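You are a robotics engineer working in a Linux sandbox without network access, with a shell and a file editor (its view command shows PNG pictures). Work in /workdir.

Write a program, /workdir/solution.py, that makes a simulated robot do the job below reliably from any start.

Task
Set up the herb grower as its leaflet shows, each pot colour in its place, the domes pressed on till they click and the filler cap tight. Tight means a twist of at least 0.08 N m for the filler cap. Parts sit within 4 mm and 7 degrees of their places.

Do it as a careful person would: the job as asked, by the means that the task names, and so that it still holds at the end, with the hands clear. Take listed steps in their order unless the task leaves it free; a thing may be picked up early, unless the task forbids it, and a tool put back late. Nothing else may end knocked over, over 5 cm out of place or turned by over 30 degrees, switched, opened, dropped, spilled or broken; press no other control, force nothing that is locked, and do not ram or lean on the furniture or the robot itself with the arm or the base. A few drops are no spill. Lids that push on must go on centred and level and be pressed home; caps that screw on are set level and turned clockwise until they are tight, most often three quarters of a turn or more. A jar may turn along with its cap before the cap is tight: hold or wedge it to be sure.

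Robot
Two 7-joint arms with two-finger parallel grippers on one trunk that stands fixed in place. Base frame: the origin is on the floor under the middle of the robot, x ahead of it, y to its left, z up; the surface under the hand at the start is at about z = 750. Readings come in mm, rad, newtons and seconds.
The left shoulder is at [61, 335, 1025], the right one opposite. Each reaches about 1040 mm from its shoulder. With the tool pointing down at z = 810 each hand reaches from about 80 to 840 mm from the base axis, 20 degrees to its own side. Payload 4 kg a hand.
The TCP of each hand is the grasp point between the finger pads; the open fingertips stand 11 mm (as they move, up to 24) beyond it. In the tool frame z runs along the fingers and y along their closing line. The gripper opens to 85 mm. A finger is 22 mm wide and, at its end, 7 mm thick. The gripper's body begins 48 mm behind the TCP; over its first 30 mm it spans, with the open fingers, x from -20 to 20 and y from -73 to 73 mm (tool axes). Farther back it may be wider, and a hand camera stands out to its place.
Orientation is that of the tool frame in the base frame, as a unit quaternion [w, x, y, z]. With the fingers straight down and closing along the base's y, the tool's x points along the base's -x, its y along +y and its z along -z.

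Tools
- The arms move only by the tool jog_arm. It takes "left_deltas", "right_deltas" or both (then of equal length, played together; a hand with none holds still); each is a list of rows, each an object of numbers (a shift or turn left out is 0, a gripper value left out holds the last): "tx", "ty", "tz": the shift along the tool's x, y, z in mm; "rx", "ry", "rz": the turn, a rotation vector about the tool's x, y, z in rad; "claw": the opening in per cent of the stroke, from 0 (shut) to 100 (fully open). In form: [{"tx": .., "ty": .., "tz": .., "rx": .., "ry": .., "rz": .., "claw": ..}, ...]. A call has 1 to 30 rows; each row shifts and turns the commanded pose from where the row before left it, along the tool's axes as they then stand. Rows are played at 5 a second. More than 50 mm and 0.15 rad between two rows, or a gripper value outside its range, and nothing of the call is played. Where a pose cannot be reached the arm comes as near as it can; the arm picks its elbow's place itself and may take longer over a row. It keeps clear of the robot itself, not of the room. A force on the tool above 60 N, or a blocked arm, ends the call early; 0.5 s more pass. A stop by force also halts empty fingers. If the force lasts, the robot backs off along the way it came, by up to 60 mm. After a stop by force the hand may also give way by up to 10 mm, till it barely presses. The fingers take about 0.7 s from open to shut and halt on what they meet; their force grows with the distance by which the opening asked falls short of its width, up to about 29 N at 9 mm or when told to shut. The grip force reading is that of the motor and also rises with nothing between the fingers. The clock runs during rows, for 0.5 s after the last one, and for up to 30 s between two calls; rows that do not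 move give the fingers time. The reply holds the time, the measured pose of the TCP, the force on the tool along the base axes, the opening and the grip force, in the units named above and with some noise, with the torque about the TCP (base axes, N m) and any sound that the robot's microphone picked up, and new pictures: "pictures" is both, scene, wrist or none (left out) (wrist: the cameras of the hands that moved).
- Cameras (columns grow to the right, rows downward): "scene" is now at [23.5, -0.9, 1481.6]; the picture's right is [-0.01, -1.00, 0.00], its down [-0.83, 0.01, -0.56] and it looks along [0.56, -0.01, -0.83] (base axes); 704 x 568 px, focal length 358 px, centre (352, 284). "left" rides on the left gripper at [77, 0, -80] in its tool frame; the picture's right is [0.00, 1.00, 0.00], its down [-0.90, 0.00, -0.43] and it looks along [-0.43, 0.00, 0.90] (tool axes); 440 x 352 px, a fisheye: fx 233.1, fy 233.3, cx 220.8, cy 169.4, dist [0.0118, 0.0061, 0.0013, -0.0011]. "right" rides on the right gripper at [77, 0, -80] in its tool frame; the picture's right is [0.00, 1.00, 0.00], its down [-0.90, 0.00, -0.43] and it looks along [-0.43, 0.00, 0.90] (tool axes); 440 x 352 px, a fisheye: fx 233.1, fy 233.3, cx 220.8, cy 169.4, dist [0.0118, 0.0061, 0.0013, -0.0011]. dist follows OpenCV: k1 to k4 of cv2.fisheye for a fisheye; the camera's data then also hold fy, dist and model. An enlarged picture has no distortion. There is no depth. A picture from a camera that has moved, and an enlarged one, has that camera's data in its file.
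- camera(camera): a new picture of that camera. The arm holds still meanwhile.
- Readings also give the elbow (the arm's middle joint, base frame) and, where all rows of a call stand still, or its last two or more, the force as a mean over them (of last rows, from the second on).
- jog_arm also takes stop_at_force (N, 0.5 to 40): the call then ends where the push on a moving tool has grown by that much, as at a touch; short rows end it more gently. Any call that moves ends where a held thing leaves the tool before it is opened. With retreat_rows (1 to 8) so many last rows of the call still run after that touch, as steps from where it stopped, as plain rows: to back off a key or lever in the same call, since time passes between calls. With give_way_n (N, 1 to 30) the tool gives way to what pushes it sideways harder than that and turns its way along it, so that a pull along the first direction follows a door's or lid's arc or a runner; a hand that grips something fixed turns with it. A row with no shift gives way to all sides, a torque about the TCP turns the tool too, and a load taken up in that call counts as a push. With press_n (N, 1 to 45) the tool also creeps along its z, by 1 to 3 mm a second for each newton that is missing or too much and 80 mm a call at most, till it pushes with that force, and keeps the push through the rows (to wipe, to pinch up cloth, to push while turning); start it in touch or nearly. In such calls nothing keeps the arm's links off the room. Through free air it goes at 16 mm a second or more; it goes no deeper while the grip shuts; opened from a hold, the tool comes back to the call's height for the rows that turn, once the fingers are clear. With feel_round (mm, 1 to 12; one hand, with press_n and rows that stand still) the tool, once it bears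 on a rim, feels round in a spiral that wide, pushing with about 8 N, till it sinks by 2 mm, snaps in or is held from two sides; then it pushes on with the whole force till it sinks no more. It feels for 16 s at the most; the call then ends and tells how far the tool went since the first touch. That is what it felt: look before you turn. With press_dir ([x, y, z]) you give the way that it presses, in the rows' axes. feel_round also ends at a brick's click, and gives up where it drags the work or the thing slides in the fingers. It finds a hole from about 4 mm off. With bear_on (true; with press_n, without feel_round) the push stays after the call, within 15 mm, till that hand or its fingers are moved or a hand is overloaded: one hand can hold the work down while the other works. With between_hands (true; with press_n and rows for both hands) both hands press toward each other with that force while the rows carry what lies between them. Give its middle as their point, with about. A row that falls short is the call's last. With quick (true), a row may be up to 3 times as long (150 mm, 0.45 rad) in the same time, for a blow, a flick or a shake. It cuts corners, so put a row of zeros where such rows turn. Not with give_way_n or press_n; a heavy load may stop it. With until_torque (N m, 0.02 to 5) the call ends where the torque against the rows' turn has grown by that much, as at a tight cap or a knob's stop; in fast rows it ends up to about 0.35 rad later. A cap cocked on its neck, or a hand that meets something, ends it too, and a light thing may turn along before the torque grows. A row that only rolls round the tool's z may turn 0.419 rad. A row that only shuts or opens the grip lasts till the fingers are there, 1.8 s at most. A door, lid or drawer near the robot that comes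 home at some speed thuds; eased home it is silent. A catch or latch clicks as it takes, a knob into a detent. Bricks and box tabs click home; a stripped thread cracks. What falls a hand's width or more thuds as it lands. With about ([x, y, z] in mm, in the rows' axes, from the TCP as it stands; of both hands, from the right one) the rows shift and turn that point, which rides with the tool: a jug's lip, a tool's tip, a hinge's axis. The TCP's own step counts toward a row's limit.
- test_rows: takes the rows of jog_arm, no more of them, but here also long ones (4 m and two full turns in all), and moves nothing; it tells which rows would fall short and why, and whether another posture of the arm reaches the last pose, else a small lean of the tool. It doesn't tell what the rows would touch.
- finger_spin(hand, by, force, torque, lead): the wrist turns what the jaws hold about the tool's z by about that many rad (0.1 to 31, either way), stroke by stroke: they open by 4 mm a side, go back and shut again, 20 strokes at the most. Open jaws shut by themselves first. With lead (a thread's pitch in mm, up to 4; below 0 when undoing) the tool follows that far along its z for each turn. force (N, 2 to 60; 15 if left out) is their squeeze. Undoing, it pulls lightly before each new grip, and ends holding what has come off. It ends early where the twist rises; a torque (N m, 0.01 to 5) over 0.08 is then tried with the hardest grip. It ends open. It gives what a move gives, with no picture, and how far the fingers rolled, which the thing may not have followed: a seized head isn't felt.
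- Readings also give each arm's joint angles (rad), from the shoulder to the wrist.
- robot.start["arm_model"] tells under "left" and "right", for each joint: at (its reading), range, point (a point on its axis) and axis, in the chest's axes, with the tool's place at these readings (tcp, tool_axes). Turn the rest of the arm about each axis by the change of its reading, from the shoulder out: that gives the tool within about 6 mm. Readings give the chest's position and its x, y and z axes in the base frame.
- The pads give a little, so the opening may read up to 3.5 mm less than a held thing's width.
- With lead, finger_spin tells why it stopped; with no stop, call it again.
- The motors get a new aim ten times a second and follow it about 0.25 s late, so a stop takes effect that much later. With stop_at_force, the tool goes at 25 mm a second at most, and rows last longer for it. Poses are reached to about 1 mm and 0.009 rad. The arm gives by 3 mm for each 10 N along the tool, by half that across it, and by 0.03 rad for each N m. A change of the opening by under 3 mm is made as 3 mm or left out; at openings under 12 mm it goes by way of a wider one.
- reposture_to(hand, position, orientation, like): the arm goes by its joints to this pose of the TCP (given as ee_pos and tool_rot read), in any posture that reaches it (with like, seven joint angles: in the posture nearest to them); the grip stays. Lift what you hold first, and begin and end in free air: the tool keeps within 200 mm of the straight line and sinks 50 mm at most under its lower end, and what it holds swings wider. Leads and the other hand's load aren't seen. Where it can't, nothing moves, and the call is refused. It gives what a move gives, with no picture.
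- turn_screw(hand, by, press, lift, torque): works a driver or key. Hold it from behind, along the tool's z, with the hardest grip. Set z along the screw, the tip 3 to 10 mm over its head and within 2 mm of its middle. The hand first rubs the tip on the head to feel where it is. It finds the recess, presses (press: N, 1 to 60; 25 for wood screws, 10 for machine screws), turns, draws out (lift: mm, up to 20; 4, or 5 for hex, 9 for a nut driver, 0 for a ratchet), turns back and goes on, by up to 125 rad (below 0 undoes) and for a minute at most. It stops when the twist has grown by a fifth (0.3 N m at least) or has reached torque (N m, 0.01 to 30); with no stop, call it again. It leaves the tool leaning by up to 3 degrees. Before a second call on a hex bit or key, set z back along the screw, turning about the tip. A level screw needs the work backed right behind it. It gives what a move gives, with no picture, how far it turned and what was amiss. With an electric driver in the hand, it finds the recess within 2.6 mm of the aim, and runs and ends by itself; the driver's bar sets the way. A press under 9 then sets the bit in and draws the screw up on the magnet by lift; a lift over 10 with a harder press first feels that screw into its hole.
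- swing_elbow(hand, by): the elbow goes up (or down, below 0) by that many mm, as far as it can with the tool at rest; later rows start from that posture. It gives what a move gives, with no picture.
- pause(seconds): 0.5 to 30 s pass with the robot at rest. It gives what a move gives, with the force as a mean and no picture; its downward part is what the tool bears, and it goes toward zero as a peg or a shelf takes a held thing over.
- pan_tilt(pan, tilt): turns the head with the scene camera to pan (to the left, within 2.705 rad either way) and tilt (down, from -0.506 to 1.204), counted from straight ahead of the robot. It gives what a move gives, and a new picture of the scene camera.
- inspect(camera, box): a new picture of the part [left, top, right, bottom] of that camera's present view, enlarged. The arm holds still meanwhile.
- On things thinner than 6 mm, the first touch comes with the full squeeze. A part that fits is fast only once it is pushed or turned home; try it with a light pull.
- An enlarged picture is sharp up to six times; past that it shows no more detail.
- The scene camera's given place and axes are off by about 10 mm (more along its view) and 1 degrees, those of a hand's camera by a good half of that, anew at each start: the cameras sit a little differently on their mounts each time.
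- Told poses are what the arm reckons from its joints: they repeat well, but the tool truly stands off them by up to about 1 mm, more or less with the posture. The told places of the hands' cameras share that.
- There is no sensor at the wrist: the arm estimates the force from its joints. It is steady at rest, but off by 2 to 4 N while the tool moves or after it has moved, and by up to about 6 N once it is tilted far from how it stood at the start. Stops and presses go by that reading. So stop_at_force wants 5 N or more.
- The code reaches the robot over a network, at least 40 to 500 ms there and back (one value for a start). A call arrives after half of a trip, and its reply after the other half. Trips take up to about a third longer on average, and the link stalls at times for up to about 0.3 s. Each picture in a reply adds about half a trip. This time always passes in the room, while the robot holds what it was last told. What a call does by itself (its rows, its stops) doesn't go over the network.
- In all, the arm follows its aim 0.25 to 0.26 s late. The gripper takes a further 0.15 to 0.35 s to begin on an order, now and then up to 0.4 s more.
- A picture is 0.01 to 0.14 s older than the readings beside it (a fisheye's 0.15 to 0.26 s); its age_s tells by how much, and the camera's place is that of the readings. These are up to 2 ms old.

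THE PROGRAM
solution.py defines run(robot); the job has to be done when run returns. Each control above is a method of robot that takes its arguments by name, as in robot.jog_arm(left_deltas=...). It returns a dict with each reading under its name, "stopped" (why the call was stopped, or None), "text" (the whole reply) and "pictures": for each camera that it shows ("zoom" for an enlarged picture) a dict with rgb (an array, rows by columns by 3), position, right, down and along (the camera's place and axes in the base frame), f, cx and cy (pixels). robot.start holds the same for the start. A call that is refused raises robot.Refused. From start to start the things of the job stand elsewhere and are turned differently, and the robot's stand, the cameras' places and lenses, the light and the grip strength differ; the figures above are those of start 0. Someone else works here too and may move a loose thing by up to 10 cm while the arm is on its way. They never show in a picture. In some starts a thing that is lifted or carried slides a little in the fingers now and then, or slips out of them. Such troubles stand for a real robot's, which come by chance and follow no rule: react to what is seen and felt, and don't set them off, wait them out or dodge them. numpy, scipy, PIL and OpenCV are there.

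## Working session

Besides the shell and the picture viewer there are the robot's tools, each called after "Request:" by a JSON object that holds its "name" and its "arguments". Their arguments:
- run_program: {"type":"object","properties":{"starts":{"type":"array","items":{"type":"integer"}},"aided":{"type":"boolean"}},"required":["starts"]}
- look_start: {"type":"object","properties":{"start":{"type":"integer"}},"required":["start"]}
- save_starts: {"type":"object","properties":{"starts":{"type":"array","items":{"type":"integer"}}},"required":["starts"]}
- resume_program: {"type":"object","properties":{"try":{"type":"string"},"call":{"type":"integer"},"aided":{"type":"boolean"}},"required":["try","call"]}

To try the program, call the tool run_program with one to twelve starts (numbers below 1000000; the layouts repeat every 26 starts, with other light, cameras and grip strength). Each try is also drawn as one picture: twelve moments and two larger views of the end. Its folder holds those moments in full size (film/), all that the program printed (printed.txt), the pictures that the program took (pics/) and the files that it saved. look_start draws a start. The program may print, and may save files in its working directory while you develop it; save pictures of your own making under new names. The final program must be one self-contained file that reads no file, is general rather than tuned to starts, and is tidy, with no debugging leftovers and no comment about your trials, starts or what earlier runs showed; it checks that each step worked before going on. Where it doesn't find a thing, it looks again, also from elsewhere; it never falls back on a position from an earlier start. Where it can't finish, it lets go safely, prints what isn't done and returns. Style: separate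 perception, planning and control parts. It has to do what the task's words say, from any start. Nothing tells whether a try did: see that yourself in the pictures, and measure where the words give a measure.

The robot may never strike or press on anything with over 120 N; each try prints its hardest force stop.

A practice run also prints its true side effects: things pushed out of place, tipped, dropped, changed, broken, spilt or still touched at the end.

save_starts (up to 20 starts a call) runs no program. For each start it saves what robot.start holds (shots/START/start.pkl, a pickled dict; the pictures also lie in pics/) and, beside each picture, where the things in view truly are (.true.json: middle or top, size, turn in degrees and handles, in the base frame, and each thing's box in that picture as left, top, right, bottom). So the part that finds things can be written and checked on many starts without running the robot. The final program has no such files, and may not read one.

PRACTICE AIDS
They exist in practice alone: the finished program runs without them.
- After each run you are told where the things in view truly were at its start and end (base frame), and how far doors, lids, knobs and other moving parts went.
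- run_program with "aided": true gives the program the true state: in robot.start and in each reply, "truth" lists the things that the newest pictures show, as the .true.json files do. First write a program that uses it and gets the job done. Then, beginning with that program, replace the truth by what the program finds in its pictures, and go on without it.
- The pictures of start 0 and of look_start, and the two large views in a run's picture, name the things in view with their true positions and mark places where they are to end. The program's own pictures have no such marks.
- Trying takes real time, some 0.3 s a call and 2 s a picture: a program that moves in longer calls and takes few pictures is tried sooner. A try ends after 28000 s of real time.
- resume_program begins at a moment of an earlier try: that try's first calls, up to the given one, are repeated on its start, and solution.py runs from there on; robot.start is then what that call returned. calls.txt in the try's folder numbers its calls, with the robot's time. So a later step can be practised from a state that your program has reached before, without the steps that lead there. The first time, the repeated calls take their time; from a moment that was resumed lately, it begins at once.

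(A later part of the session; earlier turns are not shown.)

```bash
cd /workdir; ls; wc -l dev/p*.py; cat mk.sh
```

```text
alltruth.py
col.py
dev
dev_v0
dev_v1
dev_v2
dev_v3
dev_v4
dev_v5
dev_v6
fr.sh
lg.sh
meas.py
meas2.py
mk.sh
mont.py
ovm.py
pics
res.sh
runs
shots
solution.py
start0
t1.py
t10.py
t11.py
t12.py
t13.py
t14.py
t15.py
t16.py
t17.py
t18.py
t19.py
t2.py
t20.py
t21.py
t22.py
t23.py
t24.py
t25.py
t26.py
t27.py
t28.py
t29.py
t3.py
t30.py
t31.py
t32.py
t33.py
t34.py
t35.py
t36.py
t37.py
t38.py
t4.py
t40.py
t41.py
t42.py
t43.py
t44.py
t45.py
t46.py
t47.py
t48.py
t5.py
t6.py
t7.py
t8.py
t9.py
tmp
   121 dev/p0_geometry.py
   279 dev/p1_kit.py
   783 dev/p2_perception.py
   349 dev/p3_planning.py
   184 dev/p4_control.py
   481 dev/p5_job.py
  2197 total
#!/bin/sh
# usage: mk.sh [final | extra.py]
cd /workdir
if [ "$1" = final ]; then cat dev/p[0-9]_*.py > solution.py; else cat dev/p[0-9]_*.py dev/hooks.py $1 > solution.py; fi
python3 -c "import ast;ast.parse(open('solution.py').read())" && wc -l solution.py
```

```bash
cd /workdir; cat dev/p0*.py dev/p1*.py
```

```text
"""Sets up the herb grower as its leaflet shows.

The parts of this file, in order: geometry, the kit, perception, planning, control, the job.
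Lengths are in mm and angles in rad; the base frame has x ahead, y to the left and z up.
"""
import copy
from contextlib import suppress
from functools import lru_cache
from itertools import chain

import cv2
import numpy as np
from scipy.spatial import ConvexHull
from scipy.spatial.transform import Rotation

# ======================================================================================
# Geometry
# ======================================================================================

X, Y, Z = np.eye(3)
DEG = np.pi / 180


def turn(vector):
    """The rotation matrix of a rotation vector."""
    return cv2.Rodrigues(np.asarray(vector, float))[0]


def turn_vector(matrix):
    return Rotation.from_matrix(matrix).as_rotvec()


def unit(vector):
    return vector / (np.linalg.norm(vector, axis=-1, keepdims=True) + 1e-12)


def length(vector):
    return float(np.linalg.norm(vector))


def wrap(angle):
    return (angle + np.pi) % (2 * np.pi) - np.pi


def ramp(value, low, high):
    """0 at `low`, 1 at `high` and beyond; `high` may be the smaller one."""
    return np.clip((value - low) / (high - low), 0, 1)


def bearing(vector):
    return float(np.arctan2(vector[1], vector[0]))


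def angle_between(a, b):
    return float(np.arctan2(length(np.cross(a, b)), a @ b))


def turn_onto(a, b):
    """The least rotation that takes direction a to direction b."""
    return turn(unit(np.cross(a, b)) * angle_between(a, b))


class Pose:
    """A rigid transform; `@` chains poses and calling it moves points."""

    def __init__(self, p=(0, 0, 0), R=np.eye(3)):
        self.p = np.array(p, float)
        self.R = np.array(R, float)

    def __matmul__(self, other):
        return Pose(self.R @ other.p + self.p, self.R @ other.R)

    def __call__(self, points):
        return np.asarray(points, float) @ self.R.T + self.p

    def inverse(self):
        return Pose(-self.R.T @ self.p, self.R.T)

    def shifted(self, by):
        return Pose(self.p + by, self.R)

    def moved(self, twist, pivot):
        """Shifted by twist[:3] and turned by twist[3:] about the point `pivot`."""
        R = turn(twist[3:])
        return Pose(R @ (self.p - pivot) + pivot + twist[:3], R @ self.R)


def flat_pose(x, y, z, yaw=0.0):
    return Pose((x, y, z), turn(Z * yaw))


def box(xs, ys, zs):
    """The corners of a box."""
    return np.array([(x, y, z) for x in xs for y in ys for z in zs], float)


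def plate(xs, ys, z):
    return box(xs, ys, (z,))


def lathe(profile, at=(0, 0), sides=48):
    """The vertices of a round convex solid from its (radius, height) pairs."""
    a = np.arange(sides) * 2 * np.pi / sides
    return np.vstack([np.c_[at[0] + r * np.cos(a), at[1] + r * np.sin(a), np.full(sides, float(z))]
                      for r, z in profile])


def faces(solid):
    """The planes (outward normal, offset) that bound a convex solid."""
    return np.unique(ConvexHull(solid).equations.round(5), axis=0)


def skin(solids, spacing):
    """Points all over the surface of some convex solids."""
    points = []
    for solid in solids:
        for corners in solid[ConvexHull(solid).simplices]:
            n = int(np.ceil(1.5 * np.linalg.norm(corners - np.roll(corners, 1, 0), axis=1).max() / spacing))
            points.append(np.array([(i, j, n - i - j) for i in range(n + 1) for j in range(n + 1 - i)]) @ corners / n)
    points = np.vstack(list(solids) + points)
    return points[np.unique(np.round(points / spacing), axis=0, return_index=True)[1]]


# ======================================================================================
# The kit: the shapes of its parts, and their places as the leaflet shows them
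# ======================================================================================

TABLE = 750.0


class Grip:
    """Where a part may be held, in the part's own frame."""

    def __init__(self, point, width, depth, axis=None, firm=True):
        self.point = np.array(point, float)     # midway between the pads
        self.width = width
        self.depth = depth                      # how far below the point the fingers reach
        self.axis = axis                        # the closing line; None for any line across a round part
        self.firm = firm                        # whether the part can be pushed home by it


class Kind:
    """A kind of part. Its frame has z up and the origin under the part as it stands when mounted."""

    def __init__(self, name, colour, solids, count=1, marks=None, holes=(), rings=(), grips=(), spare_grips=(),
                 rests=None, is_round=False, shading=None, alike=(), crown=None):
        self.name, self.colour, self.count = name, colour, count
        self.solids = solids                    # convex pieces that make up its body
        self.marks = marks or solids            # convex pieces whose outline shows in pictures
        self.holes = holes                      # pairs of the upper and lower edge of each hole
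        self.rings = rings                      # circles round it that show from close by
        self.crown = crown                      # the piece that alone has its colour while it stands upright
        self.grips = grips
        self.spare_grips = spare_grips          # for a part that lies where the usual ones don't get at it
        self.is_round = is_round
        self.shading = shading                  # its marks' edges: +1 lighter, -1 darker, 0 either, None by colour
        self.rests = rests or [np.eye(3)]       # the attitudes in which it can lie, the likeliest first
        self.points = np.vstack(solids)
        self.middle = (self.points.min(0) + self.points.max(0)) / 2
        self.size = float(np.ptp(self.points, axis=0).max())
        self.height = float(np.ptp(self.points[:, 2]))
        self.faces = [faces(solid) for solid in solids]
        self.skin = skin(solids, 8)
        if is_round:
            alike = [Z * yaw for yaw in np.arange(15, 360, 15) * DEG]
        self.held = self.seated = self          # the features to know it by in the hand, and in its seat
        self.symmetries = [Pose()] + [Pose().moved(np.r_[0, 0, 0, vector], self.middle) for vector in alike]

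    def patches(self, pose):
        """The convex pieces that show in its colour when it is in this pose, in the base frame."""
        return [pose(piece) for piece in ([self.crown] if self.crown is not None and pose.R[2, 2] > 0.9 else self.marks)]

    def showing(self, marks=(), holes=(), rings=(), shading=0, colour=None):
        """This kind with other features to know it by."""
        kind = copy.copy(self)
        kind.marks, kind.holes, kind.rings, kind.shading = list(marks), holes, rings, shading
        kind.colour = colour or self.colour
        return kind

    def squeezed(self, line, share):
        """This round kind as it looks while a grip along a line leaves it a share of its width."""
        across = np.cross(line, Z)
        squeeze = np.eye(3) + (1 - share) * (0.1 * np.outer(across, across) - np.outer(line, line))
        return self.showing([mark @ squeeze for mark in self.marks], rings=[ring @ squeeze for ring in self.rings],
                            shading=self.shading)


def lying(rise):
    """The attitude of a round part on its side, its top end raised by this angle."""
    return turn(Y * (np.pi / 2 - rise))


POT_SHOULDER, POT_STEP, POT_TOP, POT_FLOOR = 39.5, 43.8, 51.0, 3.3


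def pot_kind(colour, count):
    solids = [lathe([(13, 0), (18, POT_SHOULDER)]), lathe([(22.3, POT_SHOULDER), (22.3, 50), (21.3, POT_TOP)])]
    return Kind(colour + ' pot', colour, solids, count, grips=[Grip((0, 0, 45.5), 44.6, 10.5)],
                spare_grips=[Grip((0, 0, 47), 44.6, 6), Grip((0, 0, 9), 28.3, 7), Grip((0, 0, 25.5), POT_TOP, 17, Z)],
                rests=[np.eye(3), lying(12.7 * DEG), turn(Y * np.pi)], is_round=True)


POTS = {'green': pot_kind('green', 2), 'yellow': pot_kind('yellow', 2), 'purple': pot_kind('purple', 1)}
PLUG = Kind('plug', 'brown', [lathe([(9.8, 0), (12.5, 54)])], 5, grips=[Grip((0, 0, 48), 24.5, 11)],
            spare_grips=[Grip((0, 0, z), 19.8 + z / 11, 9) for z in (3, 14, 30, 54)] + [Grip((0, 0, 28), 56, 9, Z)],
            rests=[np.eye(3), lying(2.9 * DEG)], is_round=True)
DOME_CROWN = [(19, 31), (17, 34), (11, 36.3), (0, 37)]
DOME = Kind('dome', 'clear', [lathe([(18.6, 0), (19, 1)] + DOME_CROWN)], 5, crown=lathe(DOME_CROWN),
            rings=[lathe([(19, z)]) for z in (9.4, 11.3, 30.3)],
            grips=[Grip((0, 0, 19), 38, 8.5)], rests=[np.eye(3), lying(0)], is_round=True,
            spare_grips=[Grip((0, 0, 26), 38, 5, firm=False), Grip((0, 0, 18.5), 37, 17, Z)])
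CAP = Kind('filler cap', 'orange', [lathe([(15, 0), (15, 14)])], grips=[Grip((0, 0, 8), 30, 4.5)],
           spare_grips=[Grip((0, 0, 7), 14, 9, Z, firm=False)], rests=[np.eye(3), lying(0), turn(Y * np.pi)], is_round=True)
CAP_HOLLOW = CAP.showing(holes=[(lathe([(11.5, 0)]),) * 2])
CAP_PITCH, CAP_TORQUE = 2.8, 0.16
FLOAT_COLLAR = 50.0
FLOAT_HEAD = [lathe([(10.5, FLOAT_COLLAR), (10.5, 53.3)]), lathe([(7.5, 53.3), (7.5, 78), (5.5, 80)])]
FLOAT = Kind('level float', 'red', [lathe([(6, 0), (6, FLOAT_COLLAR)])] + FLOAT_HEAD, marks=FLOAT_HEAD,
             grips=[Grip((0, 0, 67), 15, 11)], spare_grips=[Grip((0, 0, 28), 12, 5)],
             rests=[np.eye(3), lying(5 * DEG)], is_round=True)
POLE_LENGTH = 190.0
POLE = Kind('lamp pole', 'grey', [box((-6, 6), (-10, 10), (0, POLE_LENGTH))], shading=+1, rests=[lying(0)],
            marks=[box((-6,), (-10, 10), (0, POLE_LENGTH))], alike=np.eye(3) * np.pi,
            grips=[Grip((0, 0, 150), 20, 5, Y), Grip((0, 0, 40), 20, 5, Y),
                   Grip((0, 0, 95), 20, 5, Y, firm=False)])
LAMP_SOCKET = 30.0
LAMP_BLOCKS = [((-111.5, -56.8), (-84.7, 84.7), (0, 8)), ((-99.5, -10.3), (-8.8, 8.8), (8, 25)),
               ((-10.3, 10.3), (-14.2, 14.2), (2, 31.8))]
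LAMP = Kind('lamp', 'grey', [box(*block) for block in LAMP_BLOCKS], shading=+1,
            marks=[plate(xs, ys, zs[1]) for xs, ys, zs in LAMP_BLOCKS],
            grips=[Grip((0, 0, 20), 28.4, 13, Y), Grip((-66, 0, 18), 17.6, 8.5, Y, firm=False),
                   Grip((-84, 30, 4), 54.7, 3, X, firm=False), Grip((-84, -30, 4), 54.7, 3, X, firm=False)])

# The deck's frame is the tank's but for its height: x runs to the back, where the socket is, and y to the left.
DECK_LIP, DECK_TOP, NECK_TOP = 8.0, 12.5, 25.5
POT_PLACES = [('green', (34.5, 75)), ('purple', (34.5, 0)), ('yellow', (34.5, -75)),
              ('yellow', (-32, 40)), ('green', (-32, -40))]
FLOAT_PLACE, CAP_PLACE = (-44, 96), (-44, -95.5)
DECK_HOLES = [(18.3, place) for _, place in POT_PLACES] + [(6.8, FLOAT_PLACE)]
DECK_PLATE = box((-75, 75), (-120, 120), (DECK_LIP, DECK_TOP))
DECK = Kind('pot deck', 'dark', [DECK_PLATE, box((-71, 71), (-116, 116), (0, DECK_LIP)),
                                 box((-35, -5), (-5, 5), (DECK_TOP, 31)),
                                 lathe([(11, DECK_TOP), (11, NECK_TOP)], CAP_PLACE)], shading=-1,
            marks=[DECK_PLATE], grips=[Grip((-20, 0, 23), 10, 8.5, Y)],
            holes=[(lathe([(r, DECK_TOP)], at), lathe([(r, DECK_LIP)], at)) for r, at in DECK_HOLES])
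TANK_RIM, SOCKET_X, SOCKET_FLOOR = 69.5, 84.7, 29.7
TANK = Kind('tank', 'grey', [box((-75, 75), (-120, 120), (0, TANK_RIM)), box((75, 94), (-13.6, 13.6), (0, TANK_RIM))],
            marks=[plate((-75, 75), (-120, 120), TANK_RIM), plate((75.4, 94), (-13.6, 13.6), TANK_RIM)], shading=+1,
            holes=[(plate((-71.5, 71.5), (-116.5, 116.5), TANK_RIM),) * 2,
                   (plate((SOCKET_X - 6.4, SOCKET_X + 6.4), (-10.3, 10.3), TANK_RIM),) * 2])
RACK_PLATE = 5.0
RACK = Kind('rack', 'dark', [box((-21.5, 21.5), (-142, 142), (0, RACK_PLATE))] +
            [lathe([(14, RACK_PLATE), (14, 18)], (0, y), 12) for y in (122, 72, 22, -28, -78)] +
            [lathe([(10, RACK_PLATE), (10, 25)], (0, -126), 12)],
            marks=[box((-21.5, 21.5), (-142, 142), (0, RACK_PLATE))], shading=-1)

DECK.seated = DECK.showing([box((-75.2, 75.2), (-120.2, 120.2), (DECK_LIP, DECK_TOP))], shading=-1)
DECK.held = DECK.showing(DECK.seated.marks, DECK.holes, shading=-1)
PLUG.seated = PLUG.showing([lathe([(12.5, 54)])], shading=None, colour='peat')
FLOAT.held = FLOAT.seated = FLOAT.showing(FLOAT.solids)
POLE.held = POLE.showing([box((-6, 6), (-9.75, 9.75), (0, POLE_LENGTH))])
POLE.seated = POLE.showing(POLE.solids + [plate((-6, 6), (-10, 10), POLE_LENGTH)])
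LAMP.held = LAMP.seated = LAMP.showing(LAMP.marks)

KINDS = [RACK, DECK, LAMP, POLE, *POTS.values(), PLUG, CAP, FLOAT, DOME]


class Thing:
    """One part, where it is believed to be."""

    def __init__(self, kind, pose, score=1.0):
        self.kind, self.pose, self.score = kind, pose, score

    @property
    def middle(self):
        return self.pose(self.kind.middle)

    @property
    def upright(self):
        return self.pose.R[2, 2] > 0.95

    @property
    def bottom(self):
        return self.pose(self.kind.points)[:, 2].min()

    @property
    def top(self):
        return self.pose(self.kind.points)[:, 2].max()

    @property
    def colour(self):
        """The colour that it shows: a clear part looks grey over the dark deck."""
        return 'grey' if self.kind is DOME and self.middle[2] > TABLE + TANK_RIM else self.kind.colour

    def solids(self):
        return [self.pose(solid) for solid in self.kind.solids]

    def depth_of(self, points):
        """How deep each point lies inside this part; below zero outside it."""
        local = self.pose.inverse()(points)
        return np.max([-(local @ planes[:, :3].T + planes[:, 3]).max(-1) for planes in self.kind.faces], axis=0)

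    def hides(self, eye, points):
        """Which points lie behind this part as seen from `eye`."""
        hidden = np.zeros(len(points), bool)
        inverse = self.pose.inverse()
        eye, rays = inverse(eye), (points - eye) @ self.pose.R
        for planes in self.kind.faces:
            outside, rate = planes[:, :3] @ eye + planes[:, 3] - 0.3, rays @ planes[:, :3].T
            crossing = -outside / np.where(rate == 0, 1e-9, rate)
            enters, leaves = np.where(rate < 0, crossing, 0).max(1), np.where(rate >= 0, crossing, 0.995).min(1)
            hidden |= enters < leaves
        return hidden


def solids_of(things):
    return [solid for thing in things for solid in thing.solids()]


def resting(kind, attitude, yaw, xy, floor):
    """The pose of a part that rests on a level floor with its middle over xy."""
    R = turn(Z * yaw) @ attitude
    middle = R @ kind.middle
    return Pose((xy[0] - middle[0], xy[1] - middle[1], floor - (kind.points @ R[2]).min()), R)


class Seat:
    """Where a part is to go: its pose on the part in another seat, and how it goes in."""

    def __init__(self, kind, base, offset, mouth=None, entry=0.0, drop=0.0, push=0.0, thread=0.0):
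        self.kind, self.base, self.offset = kind, base, offset
        self.mouth = mouth                      # the features of the carrier to aim by
        self.entry = entry                      # how far above its seat the part can first touch something
        self.drop = drop                        # from how far above its seat it may be left to slide home
        self.push = push                        # the force that it is pressed home with
        self.thread = thread                    # how much of the way it has to be screwed
        self.part = None                        # the part in it, once that is mounted

    @property
    def carrier(self):
        return self.base and self.base.part

    @property
    def pose(self):
        return self.carrier.pose @ self.offset if self.base else self.offset

    @property
    def mouth_corners(self):
        return self.carrier.pose(np.vstack(self.mouth.marks + [upper for upper, _ in self.mouth.holes]))


def leaflet():
    """The seats of the grower in the order of the leaflet's steps; the first is the tank's."""
    *pot_holes, float_hole = (DECK.showing(holes=[hole]) for hole in DECK.holes)
    bore = lathe([(8.4, NECK_TOP)], CAP_PLACE)
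    neck = DECK.showing([lathe([(10.9, NECK_TOP)], CAP_PLACE)], [(bore, bore)])
    socket = TANK.showing([DECK.seated.marks[0] + Z * (TANK_RIM - DECK_LIP), TANK.marks[1]], TANK.holes[1:])
    pole_top = POLE.showing(POLE.seated.marks[1:])

    tank = Seat(TANK, None, Pose())
    deck = Seat(DECK, tank, Pose((0, 0, TANK_RIM - DECK_LIP)), TANK, DECK_LIP)
    pots = [Seat(POTS[colour], deck, Pose((*place, DECK_TOP - POT_SHOULDER)), hole, POT_SHOULDER, drop=14)
            for (colour, place), hole in zip(POT_PLACES, pot_holes)]
    rims = [pot.kind.showing(pot.kind.marks[1:], shading=None) for pot in pots]
    plugs = [Seat(PLUG, pot, Pose((0, 0, POT_FLOOR)), rim, POT_TOP - POT_FLOOR, drop=22) for pot, rim in zip(pots, rims)]
    domes = [Seat(DOME, pot, Pose((0, 0, POT_STEP)), rim, 16, push=28) for pot, rim in zip(pots, rims)]
    cap = Seat(CAP, deck, Pose((*CAP_PLACE, NECK_TOP - 11)), neck, 11, push=10, thread=5.5)
    level = Seat(FLOAT, deck, Pose((*FLOAT_PLACE, DECK_TOP - FLOAT_COLLAR)), float_hole, FLOAT_COLLAR, drop=14)
    pole = Seat(POLE, tank, Pose((SOCKET_X, 0, SOCKET_FLOOR)), socket, TANK_RIM - SOCKET_FLOOR, push=12)
    lamp = Seat(LAMP, pole, Pose((0, 0, POLE_LENGTH - LAMP_SOCKET)), pole_top, LAMP_SOCKET - 2, push=10)
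    return [tank, deck, *pots, *plugs, *domes, cap, level, pole, lamp]


# ---- The hand, in the tool frame -------------------------------------------------------

STROKE = 85.0
CAMERA = Pose((77, 0, -80), np.array([[0, -0.9032, -0.4293], [1, 0, 0], [0, -0.4293, 0.9032]]))
HAND_BODY = [lathe([(36, -76), (46, -135), (47, -310)], sides=16), box((-64, -35), (-22, 22), (-128, -68)),
             box((35, 104), (-17, 17), (-114, -72)), box((35, 84), (-50, 50), (-168, -122))]


def tip_reach(gap):
    """How far the fingertips stand beyond the TCP at this opening; they swing on links."""
    return float(np.sqrt(57.15 ** 2 - (gap / 2 - 5.2) ** 2) - 32.8)


def finger_solids(gap, tip=None):
    half, tip = gap / 2, tip_reach(gap) if tip is None else tip
    finger = np.vstack([plate((-11, 11), (half, half + 7), tip), plate((-11, 11), (half, half + 13), tip - 36)])
    link = np.vstack([plate((-14, 14), (half, half + 16), tip - 36), plate((-20, 20), (half - 4, half + 31), tip - 50),
                      plate((-20, 20), (0, max(half + 31, 50)), -78)])
    return [finger, finger * (1, -1, 1), link, link * (1, -1, 1), box((-20, 20), (-38, 38), (-78, -48))]


@lru_cache(maxsize=None)
def hand_skin(gap, width):
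    """Points on the hand, its body padded, its fingers this far apart and as far out as when they hold that width."""
    solids = finger_solids(gap, tip_reach(width))
    body = [solid + 7 * np.sign(solid - solid.mean(0)) for solid in HAND_BODY]
    return np.vstack([skin(solids[:2], 4), skin(solids[2:], 9), skin(body, 14)])
```

```bash
cd /workdir; sed -n 1,400p dev/p2*.py
```

```text
# ======================================================================================
# Perception
# ======================================================================================

def disc(radius):
    size = 2 * max(1, int(round(radius))) + 1
    return cv2.getStructuringElement(cv2.MORPH_ELLIPSE, (size, size))


def log_colour(rgb):
    """Brightness, red over green and blue over green, as logarithms."""
    value = np.log(cv2.GaussianBlur(rgb.astype(np.float32), (0, 0), 0.8) + 6)
    return np.stack([value.mean(-1), value[..., 0] - value[..., 1], value[..., 2] - value[..., 1]], -1)


def fill(mask, pixels, value=1):
    """Paints the convex hull of some pixels."""
    hull = cv2.convexHull(np.round(np.clip(pixels, -1e4, 1e4) * 16).astype(np.int32))
    cv2.fillConvexPoly(mask, hull, value, cv2.LINE_8, 4)


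def sample(image, pixels):
    pixels = pixels.astype(np.float32)
    return cv2.remap(image, pixels[..., 0], pixels[..., 1], cv2.INTER_LINEAR, borderMode=cv2.BORDER_REPLICATE)


class Camera:
    """What has been learnt about one camera: its colour cast and how it sits off its told place."""

    def __init__(self, name):
        self.name = name
        self.wood = np.zeros(3)                 # the table top's log colour, the reference for all other colours
        self.mount = np.zeros(6)

    def learn_wood(self, views):
        """Takes the commonest colour of the near part of the table in some views for that of the wood."""
        spots = box(np.arange(380, 780, 6), np.arange(-450, 451, 6), (TABLE,))
        colours = np.vstack([sample(view.colour, view.project(spots)[None])[0, view.shows(spots)] for view in views])
        alike = np.all(abs(colours - np.median(colours, axis=0)) < (0.45, 0.1, 0.12), axis=1)
        self.wood = np.median(colours[alike], axis=0) + (0.03, 0, 0)


class View:
    """A picture without distortion, with the place that it was taken from."""

    def __init__(self, picture, camera, fingers):
        u, _, v = np.linalg.svd(np.array([picture['right'], picture['down'], picture['along']]).T)
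        self.told = Pose(picture['position'], u @ v)
        self.camera = camera
        self.f = picture['f']
        self.centre = np.array([picture['cx'], picture['cy']]) - 0.5
        self.rgb = cv2.GaussianBlur(picture['rgb'].astype(np.float32), (0, 0), 0.6)
        self.colour = log_colour(picture['rgb'])
        self.shape = self.rgb.shape[:2]
        self.grain = float(np.median(np.linalg.norm(np.gradient(self.rgb, axis=1), axis=-1)))
        self.fingers = fingers                  # solids of the hand that stand in the view
        self._likeness = {}

    @property
    def blind(self):
        return self.cover(self.fingers, self.f / 90)

    def eye(self, mount=None):
        mount = self.camera.mount if mount is None else mount
        return self.told @ Pose(mount[:3], turn(mount[3:]))

    def project(self, points, mount=None):
        local = self.eye(mount).inverse()(points)
        return local[..., :2] / np.maximum(local[..., 2:], 5) * self.f + self.centre

    def unproject(self, pixel, z):
        eye = self.eye()
        ray = eye.R @ np.r_[(np.asarray(pixel) - self.centre) / self.f, 1]
        return eye.p + ray * (z - eye.p[2]) / min(ray[2], -1e-3)

    def scale(self, point):
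        """Pixels per mm at a point."""
        return self.f / max(20.0, self.eye().inverse()(point)[2])

    @property
    def table_scale(self):
        return self.scale(self.unproject(np.array(self.shape[::-1]) / 2, TABLE + 25))

    def holds(self, pixels, margin=0):
        return np.all((pixels >= margin) & (pixels <= np.array(self.shape[::-1]) - 1 - margin), axis=-1)

    def cover(self, solids, grow=0):
        """The mask of the pixels that some solids cover."""
        mask = np.zeros(self.shape, np.uint8)
        for solid in solids:
            fill(mask, self.project(solid))
        return (cv2.dilate(mask, disc(grow)) if grow else mask) > 0

    def shows(self, points, covers=()):
        """Which points are in the picture, behind neither the fingers nor any of some things."""
        eye, pixels = self.eye(), self.project(points)
        shown = self.holds(pixels, 4) & (eye.inverse()(points)[:, 2] > 20)
        shown[shown] = ~self.blind[tuple(np.round(pixels[shown]).astype(int).T[::-1])]
        for cover in covers:
            rays = unit(points[shown] - eye.p)
            if np.any(np.linalg.norm(np.cross(rays, cover.middle - eye.p), axis=1) < 0.8 * cover.kind.size):
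                shown[shown] = ~cover.hides(eye.p, points[shown])
        return shown

    def likeness(self, colour):
        """For each pixel, from 0 to 1, how much it looks like this colour."""
        if colour not in self._likeness:
            self._likeness[colour] = self._compute_likeness(colour).astype(np.float32)
        return self._likeness[colour]

    def _compute_likeness(self, colour):
        light, red, blue = np.moveaxis(self.colour - self.camera.wood, -1, 0)
        plain = ramp(red, 0.1, 0.05) * ramp(red, -0.3, -0.2) * ramp(blue, 0.55, 0.42)
        if colour == 'green':
            return ramp(red, -0.18, -0.32) * ramp(blue, 0.35, 0.2)
        if colour == 'yellow':
            return ramp(blue, -0.2, -0.4) * ramp(red, -0.15, -0.05) * ramp(red, 0.42, 0.3)
        if colour == 'purple':
            return ramp(blue, 0.45, 0.65) * ramp(red, 0.02, 0.14)
        if colour == 'orange':
            in_glare = ramp(light, -0.45, -0.3) * ramp(red, 0.22, 0.32) * ramp(blue, -0.4, -0.3) * ramp(blue, 0.05, -0.05)
            return np.maximum(in_glare, ramp(red, 0.28, 0.42) * ramp(blue + 0.4 * red, 0.02, -0.1))
        if colour == 'red':
            return ramp(red, 0.35, 0.6) * ramp(blue + 0.4 * red, -0.05, 0.1) * ramp(blue, 0.55, 0.4)
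        if colour == 'peat':
            return (ramp(red, 0.04, 0.09) * ramp(red, 0.45, 0.33) * ramp(light, -0.05, -0.25)
                    * ramp(blue, -0.42, -0.28) * ramp(blue, 0.3, 0.18))
        if colour == 'brown':
            peat = self.likeness('peat')
            sprout = np.maximum(ramp(red + blue, -0.08, -0.16), ramp(light, -0.6, -0.75) * ramp(blue, 0.1, 0.05))
            near_peat = cv2.dilate(cv2.erode(peat, disc(1)), disc(7 * self.table_scale))
            return np.maximum(peat, sprout * ramp(red, 0.14, 0.1) * near_peat)
        if colour == 'dark':
            return plain * ramp(blue, 0.08, 0.16) * ramp(light, -0.25, -0.45)
        if colour == 'grey':
            return plain * ramp(blue, 0.11, 0.18) * ramp(light, -0.5, -0.3)
        if colour == 'wood':
            return (ramp(red, -0.13, -0.08) * ramp(red, 0.4, 0.3) * ramp(light + ramp(red, 0.1, 0.2), -0.75, -0.6)
                    * ramp(blue, -0.3, -0.2) * ramp(blue - 0.1 * ramp(light, -0.1, 0.1) - 0.3 * np.maximum(red, 0), 0.08, 0.05))
        return plain * ramp(light, -0.7, -0.45) * ramp(self._narrow(blue), 0.04, 0.12)

    def _narrow(self, channel):
        """What stands out of a channel over no more than a dome's width: not glare, nor large grey things."""
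        radius = 26 * self.table_scale
        step = max(1, int(radius / 8))
        small = cv2.resize(np.maximum(channel, -0.02), None, fx=1 / step, fy=1 / step, interpolation=cv2.INTER_AREA)
        broad = cv2.morphologyEx(small, cv2.MORPH_OPEN, disc(radius / step))
        return channel - cv2.resize(broad, self.shape[::-1])


# ---- Fitting a shape to the edges in pictures ----------------------------------------------

def contour(view, pose, solid, spacing=4.0):
    """Points of a convex solid along its outline in a view, with the outward directions in the picture."""
    pixels = view.project(pose(solid))
    order = cv2.convexHull(pixels.astype(np.float32), returnPoints=False)[:, 0]
    start, end = order, np.roll(order, -1)
    sides = pixels[end] - pixels[start]
    lengths = np.linalg.norm(sides, axis=1) + 1e-9
    ends = np.cumsum(lengths)
    along = np.linspace(0, ends[-1], int(np.clip(ends[-1] / spacing, 16, 240)), endpoint=False)
    side = np.searchsorted(ends, along, 'right')
    share = 1 - (ends[side] - along) / lengths[side]
    points = solid[start[side]] + share[:, None] * (solid[end[side]] - solid[start[side]])
    normals = unit(sides[side][:, ::-1] * (1, -1))
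    normals *= np.sign(np.sum(normals * (view.project(pose(points)) - pixels[order].mean(0)), axis=1))[:, None]
    return points, normals


def depth_inside(pixels, corners):
    """How many pixels deep some pixels lie inside the convex hull of the corners."""
    hull = cv2.convexHull(corners.astype(np.float32))
    return np.array([cv2.pointPolygonTest(hull, (float(u), float(v)), True) for u, v in pixels])


def outline(view, kind, pose):
    """The points of a part that make edges from a view's standpoint, with their outward directions."""
    found = []
    for index, mark in enumerate(kind.marks):
        points, normals = contour(view, pose, mark)
        pixels = view.project(pose(points))
        flat = np.ptp(mark[:, 2]) == 0
        covers = kind.solids[index + 1:len(kind.marks)] if flat else kind.marks[:index] + kind.marks[index + 1:]
        keep = np.ones(len(points), bool)
        for cover in covers:
            keep &= depth_inside(pixels, view.project(pose(cover))) < -1
        found.append((points[keep], normals[keep]))
    for upper, lower in kind.holes:
        for edge, other in [(upper, lower)] if upper is lower else [(upper, lower), (lower, upper)]:
            points, normals = contour(view, pose, edge)
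            keep = depth_inside(view.project(pose(points)), view.project(pose(other))) > -0.05
            found.append((points[keep], -normals[keep]))
    for ring in kind.rings if view.scale(pose.p) > 3 else ():
        points, normals = contour(view, pose, ring)
        keep = np.sum(points[:, :2] * (pose.inverse()(view.eye().p) - points)[:, :2], axis=1) > 0
        found.append((points[keep], normals[keep]))
    return [np.vstack(column) for column in zip(*found)]


def share_shown(view, thing, covers=()):
    """The share of a part's outline that is in sight in a view."""
    if view.eye().inverse()(thing.middle)[2] < 30 or not view.holds(view.project(thing.middle), -300):
        return 0.0
    return view.shows(thing.pose(outline(view, thing.kind, thing.pose)[0]), covers).mean()


class Edges:
    """The edges found in one view near where a part's outline is expected."""

    def __init__(self, view, kind, pose, covers, reach):
        self.view = view
        points, normals = outline(view, kind, pose)
        shown = view.shows(pose(points), covers)
        points, normals = points[shown], normals[shown]
        self.expected = len(points)
        if not self.expected:
            self.points, self.normals, self.pixels = points, normals, normals
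            return
        pixels = view.project(pose(points))
        span = int(np.ceil(2 * reach))
        steps = np.arange(-span - 5, span + 6) / 2
        lines = pixels[:, None] + normals[:, None] * steps[None, :, None]
        along = normals[:, None, ::-1] * (1.5, -1.5)
        slope = np.gradient(sum(sample(view.rgb, lines + along * side) for side in (-1, 0, 1)) / 3, 0.5, axis=1)
        strength, weight, least = np.linalg.norm(slope, axis=-1) / np.sqrt(3), 1, max(1.8, view.grain)
        if kind.shading:
            strength = np.maximum(0, -kind.shading * slope[..., 2 if kind.shading > 0 else 1])
        elif kind.shading == 0 or kind.rings and view.scale(pose.p) > 3:
            least = max(0.9, view.grain)
        else:
            like = sample(view.likeness(kind.colour), lines)
            weight = (0.1 + np.roll(like, 4, axis=1)) * (1 - 0.8 * np.roll(like, -4, axis=1))
        peak = (strength >= np.roll(strength, 1, axis=1)) & (strength >= np.roll(strength, -1, axis=1))
        merit = (np.sqrt(strength) * weight * peak * np.exp(-0.5 * (steps / reach) ** 2))[:, 5:-5]
        rows, best = np.arange(len(points)), merit.argmax(1) + 5
        before, at, after = (strength[rows, best + shift] for shift in (-1, 0, 1))
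        offset = steps[best] + 0.25 * (before - after) / np.minimum(before - 2 * at + after, -1e-6)
        keep = (merit.max(1) > 0) & (at > least)
        self.points, self.normals = points[keep], normals[keep]
        self.pixels = (pixels + normals * offset[:, None])[keep]

    def misses(self, pose, mount=None):
        """How far, in pixels, the outline at this pose lies off the found edges."""
        return np.sum((self.view.project(pose(self.points), mount) - self.pixels) * self.normals, axis=1)


def robust_solve(misses, start, sigma, tolerance):
    """The parameters that best remove the misses, disregarding outliers, held near zero by their sigmas."""
    x = start.copy()
    for _ in range(4):
        now = misses(x)
        slopes = np.array([(misses(x + step) - now) / 0.01 for step in np.diag(sigma * 0.01)]).T
        weighted = slopes.T * (0.5 / (1 + (now / tolerance) ** 2) ** 2)
        x -= sigma * np.linalg.solve(weighted @ slopes + np.eye(len(x)), weighted @ now + x / sigma)
    return x


def agreement(edges, poses):
    """The share of the expected outline that has an edge right on it, with the part at its pose for each view."""
    hits = sum(np.sum(abs(e.misses(pose)) < max(1.0, 0.35 * e.view.scale(pose.p))) for e, pose in zip(edges, poses))
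    return hits / max(20, sum(e.expected for e in edges))


def fit(views, thing, sigma, reach=5.0, axes=np.eye(3), pivot=None, covers=()):
    """The pose at which a part's outline lies on the edges in some views, and how well it does.

    `sigma` tells how far the part may be off along and about the axes; `covers` are things that may hide it.
    Several close views may each see it up to a millimetre off, since the arm's place is known no better.
    """
    slack = len(views) > 1 and min(view.scale(thing.middle) for view in views) > 1.2
    sigma = np.r_[np.maximum(sigma, 1e-5), np.full(3 * len(views) * slack, 0.3)]
    pivot = thing.middle if pivot is None else pivot

    def posed(x):
        return thing.pose.moved(np.r_[axes @ x[:3], axes @ x[3:6]], pivot)

    def as_seen(x):
        pose = posed(x)
        return [pose.shifted(np.tanh(shift)) for shift in x[6:].reshape(-1, 3)] if slack else [pose] * len(views)

    def misses(x):
        return np.concatenate([e.misses(pose) for e, pose in zip(edges, as_seen(x))])

    x = np.zeros(len(sigma))
    for share in (1, 0.6, 0.3, 0.15, 0.1):
        reaches = [max(2.0, share * reach * view.scale(thing.middle)) for view in views]
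        edges = [Edges(view, thing.kind, pose, covers, r) for view, pose, r in zip(views, as_seen(x), reaches)]
        x = robust_solve(misses, x, sigma, max(reaches) / 2.5)
    return posed(x), agreement(edges, as_seen(x))


class Scanner:
    """Scores poses of a part by how much of its outline they put within about `step` mm of edges in a view."""

    def __init__(self, view, thing, step, covers=()):
        self.view = view
        self.blur = max(1.0, 0.5 * step * view.scale(thing.middle))
        image = np.log(cv2.GaussianBlur(view.rgb, (0, 0), self.blur) + 20)
        across, down = (cv2.Sobel(image, cv2.CV_32F, *order, ksize=1) * self.blur for order in ((1, 0), (0, 1)))
        self.tensor = np.dstack([(across * across).sum(-1), 2 * (across * down).sum(-1), (down * down).sum(-1)])
        self.unknown = (view.blind | view.cover(solids_of(covers), 3)).astype(np.float32)

    def scores(self, thing, twists, pivot, samples=200):
        """The score of the part as each of some twists about a pivot moves it."""
        points, normals = outline(self.view, thing.kind, thing.pose)
        points, normals = (rows[::len(points) // samples + 1] for rows in (thing.pose(points), normals))
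        weights = np.c_[normals[:, 0] ** 2, normals.prod(1), normals[:, 1] ** 2]
        like, aside = self.view.likeness(thing.kind.colour), 2.5 * self.blur * normals
        scores = []
        for batch in np.array_split(twists, len(twists) // 2000 + 1):
            turns = Rotation.from_rotvec(batch[:, 3:]).as_matrix()
            pixels = self.view.project((points - pivot) @ turns.transpose(0, 2, 1) + pivot + batch[:, None, :3])
            tensors = sample(self.tensor, pixels)
            score = (np.sum(tensors * weights, axis=-1) / (tensors[..., 0] + tensors[..., 2] + 0.03 ** 2)) ** 2
            if thing.kind.shading != 0 and not thing.kind.rings:
                score += 0.5 * (sample(like, pixels - aside) - sample(like, pixels + aside))
            scores.append(np.where(self.view.holds(pixels) & (sample(self.unknown, pixels) < 0.5), score, 0.3).mean(1))
        return np.concatenate(scores)


def seek(view, thing, reach, step, yaws=(0.0,), covers=()):
    """Like `fit`, for a part that may have slid this far on its support and turned by one of some yaws.

    The quality allows for the camera's being a little nearer or farther than it is taken to be.
    """
    shifts = np.arange(-reach, reach + step / 2, step)
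    places = box(shifts, shifts, yaws)
    twists = np.c_[places[:, :2], np.zeros((len(places), 3)), places[:, 2]]
    scores = Scanner(view, thing, step, covers).scores(thing, twists, thing.middle)
    scores -= 0.03 * np.linalg.norm(places[:, :2], axis=1) / reach
    near = Thing(thing.kind, thing.pose.moved(twists[scores.argmax()], thing.middle))
    pose, _ = fit([view], near, (2 * step, 2 * step, 0, 0, 0, 0.03 * (len(yaws) > 1)), 2 * step, covers=covers)
    return pose, fit([view], Thing(thing.kind, pose), (1.5, 1.5, 1.5, 0, 0, 0), 2 * step, covers=covers)[1]


def fit_held(view, load, grip, axes, gap, slid=False):
    """The pose of a part between the fingers, and how well it fits.

    The axes are those at the time of the grasp: level across the fingers, along their closing line, and up.
    A part can be off along the first; one that has slid also along the last and about the second.
    The pole is only taken to turn, since a shift would look no different at the one end of it that shows.
    """
    pivot, kind = load.pose(grip.point), load.kind.held
    if kind.is_round:
        kind = kind.squeezed(load.pose.R.T @ axes[:, 1], min(1, (gap + 0.8) / grip.width))
    thing = Thing(kind, load.pose)
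    lever = np.linalg.norm(kind.points - grip.point, axis=1).max()
    play = np.array((0, 0, 15) if load.kind is POLE else (7, 8, 10) if slid else (2, 0, 0))
    for step, counts in ((1.2, play), (0.5, 4 * (play > 0))):
        steps = box(*(np.arange(-count, count + 1) * step for count in counts))
        twists = np.c_[steps[:, :2] @ axes[:, [0, 2]].T, np.outer(steps[:, 2] / lever, axes[:, 1])]
        scores = Scanner(view, thing, step).scores(thing, twists, pivot) - 0.006 * np.linalg.norm(steps, axis=1)
        thing.pose = thing.pose.moved(twists[scores.argmax()], pivot)
    along, up, about = np.where(play > 0, (1, 1, 0.02), (0.08, 0.08, 0.003))
    return fit([view], thing, (along, 0.3, up, 0.004, about, 0.005), 1.0, axes, pivot)


def fit_resting(views, thing, reach=5.0, covers=(), height=0.0):
    """Fits a part that can only slide and turn on its support."""
    spins = 0 if thing.kind.is_round and abs(thing.pose.R[2, 2]) > 0.9 else 0.1
    return fit(views, thing, (reach, reach, height, 0, 0, spins), reach, covers=covers)


def fit_free(views, thing, covers=()):
    """The likeliest poses of a round part that may stand, lie or lean in any way, by views from several sides."""
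    kind, beside = thing.kind, [cover for cover in covers if cover.top > thing.middle[2]]
    scanners = {step: [Scanner(view, thing, step, beside) for view in views] for step in (4, 2)}

    def placed(pose, vector, step, count):
        """The best score and pose of the part once it is turned by a vector of its own frame and shifted about."""
        guess = Thing(kind, pose @ Pose().moved(np.r_[0, 0, 0, vector], kind.middle))
        shifts = box(*[np.arange(-count, count + 1) * step] * 3)
        scores = sum(scanner.scores(guess, np.c_[shifts, 0 * shifts], guess.middle, 50) for scanner in scanners[step])
        return scores.max(), guess.pose.shifted(shifts[scores.argmax()])

    tilts = [tilt * turn(Z * yaw) @ Y for tilt in np.arange(0, 181, 22.5) * DEG
             for yaw in np.linspace(0, 2 * np.pi, max(1, round(16 * np.sin(tilt))), endpoint=False)]
    coarse = sorted((placed(Pose(thing.middle - kind.middle), tilt, 4, 4) for tilt in tilts), key=lambda way: -way[0])
    poses = []
    for pose in [placed(pose, flip, 4, 1)[1] for _, pose in coarse[:5] for flip in (0 * Y, np.pi * Y)]:
        _, pose = max((placed(pose, tilt, 2, 3) for tilt in plate(*[(-0.17, 0, 0.17)] * 2, 0)), key=lambda way: way[0])
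        for reach in (4.0, 3.0):
            pose, _ = fit(views, Thing(kind, pose), (3, 3, 3, 0.15, 0.15, 0.15), reach, covers=covers)
        poses.append(pose)
    return poses


# ---- Finding parts by colour and silhouette ------------------------------------------------

class Finder:
    """Matches the silhouettes of one kind of part to the patches of its colour in one view."""

    def __init__(self, view, kind, floor, covers):
        self.view, self.kind, self.floor = view, kind, floor
        scale = view.table_scale
        self.shrink = min(1.0, (100 if kind.size > 100 else 36) / (kind.size * scale))
        self.scale = scale * self.shrink
        self.border = int(kind.size * self.scale) + 8
```

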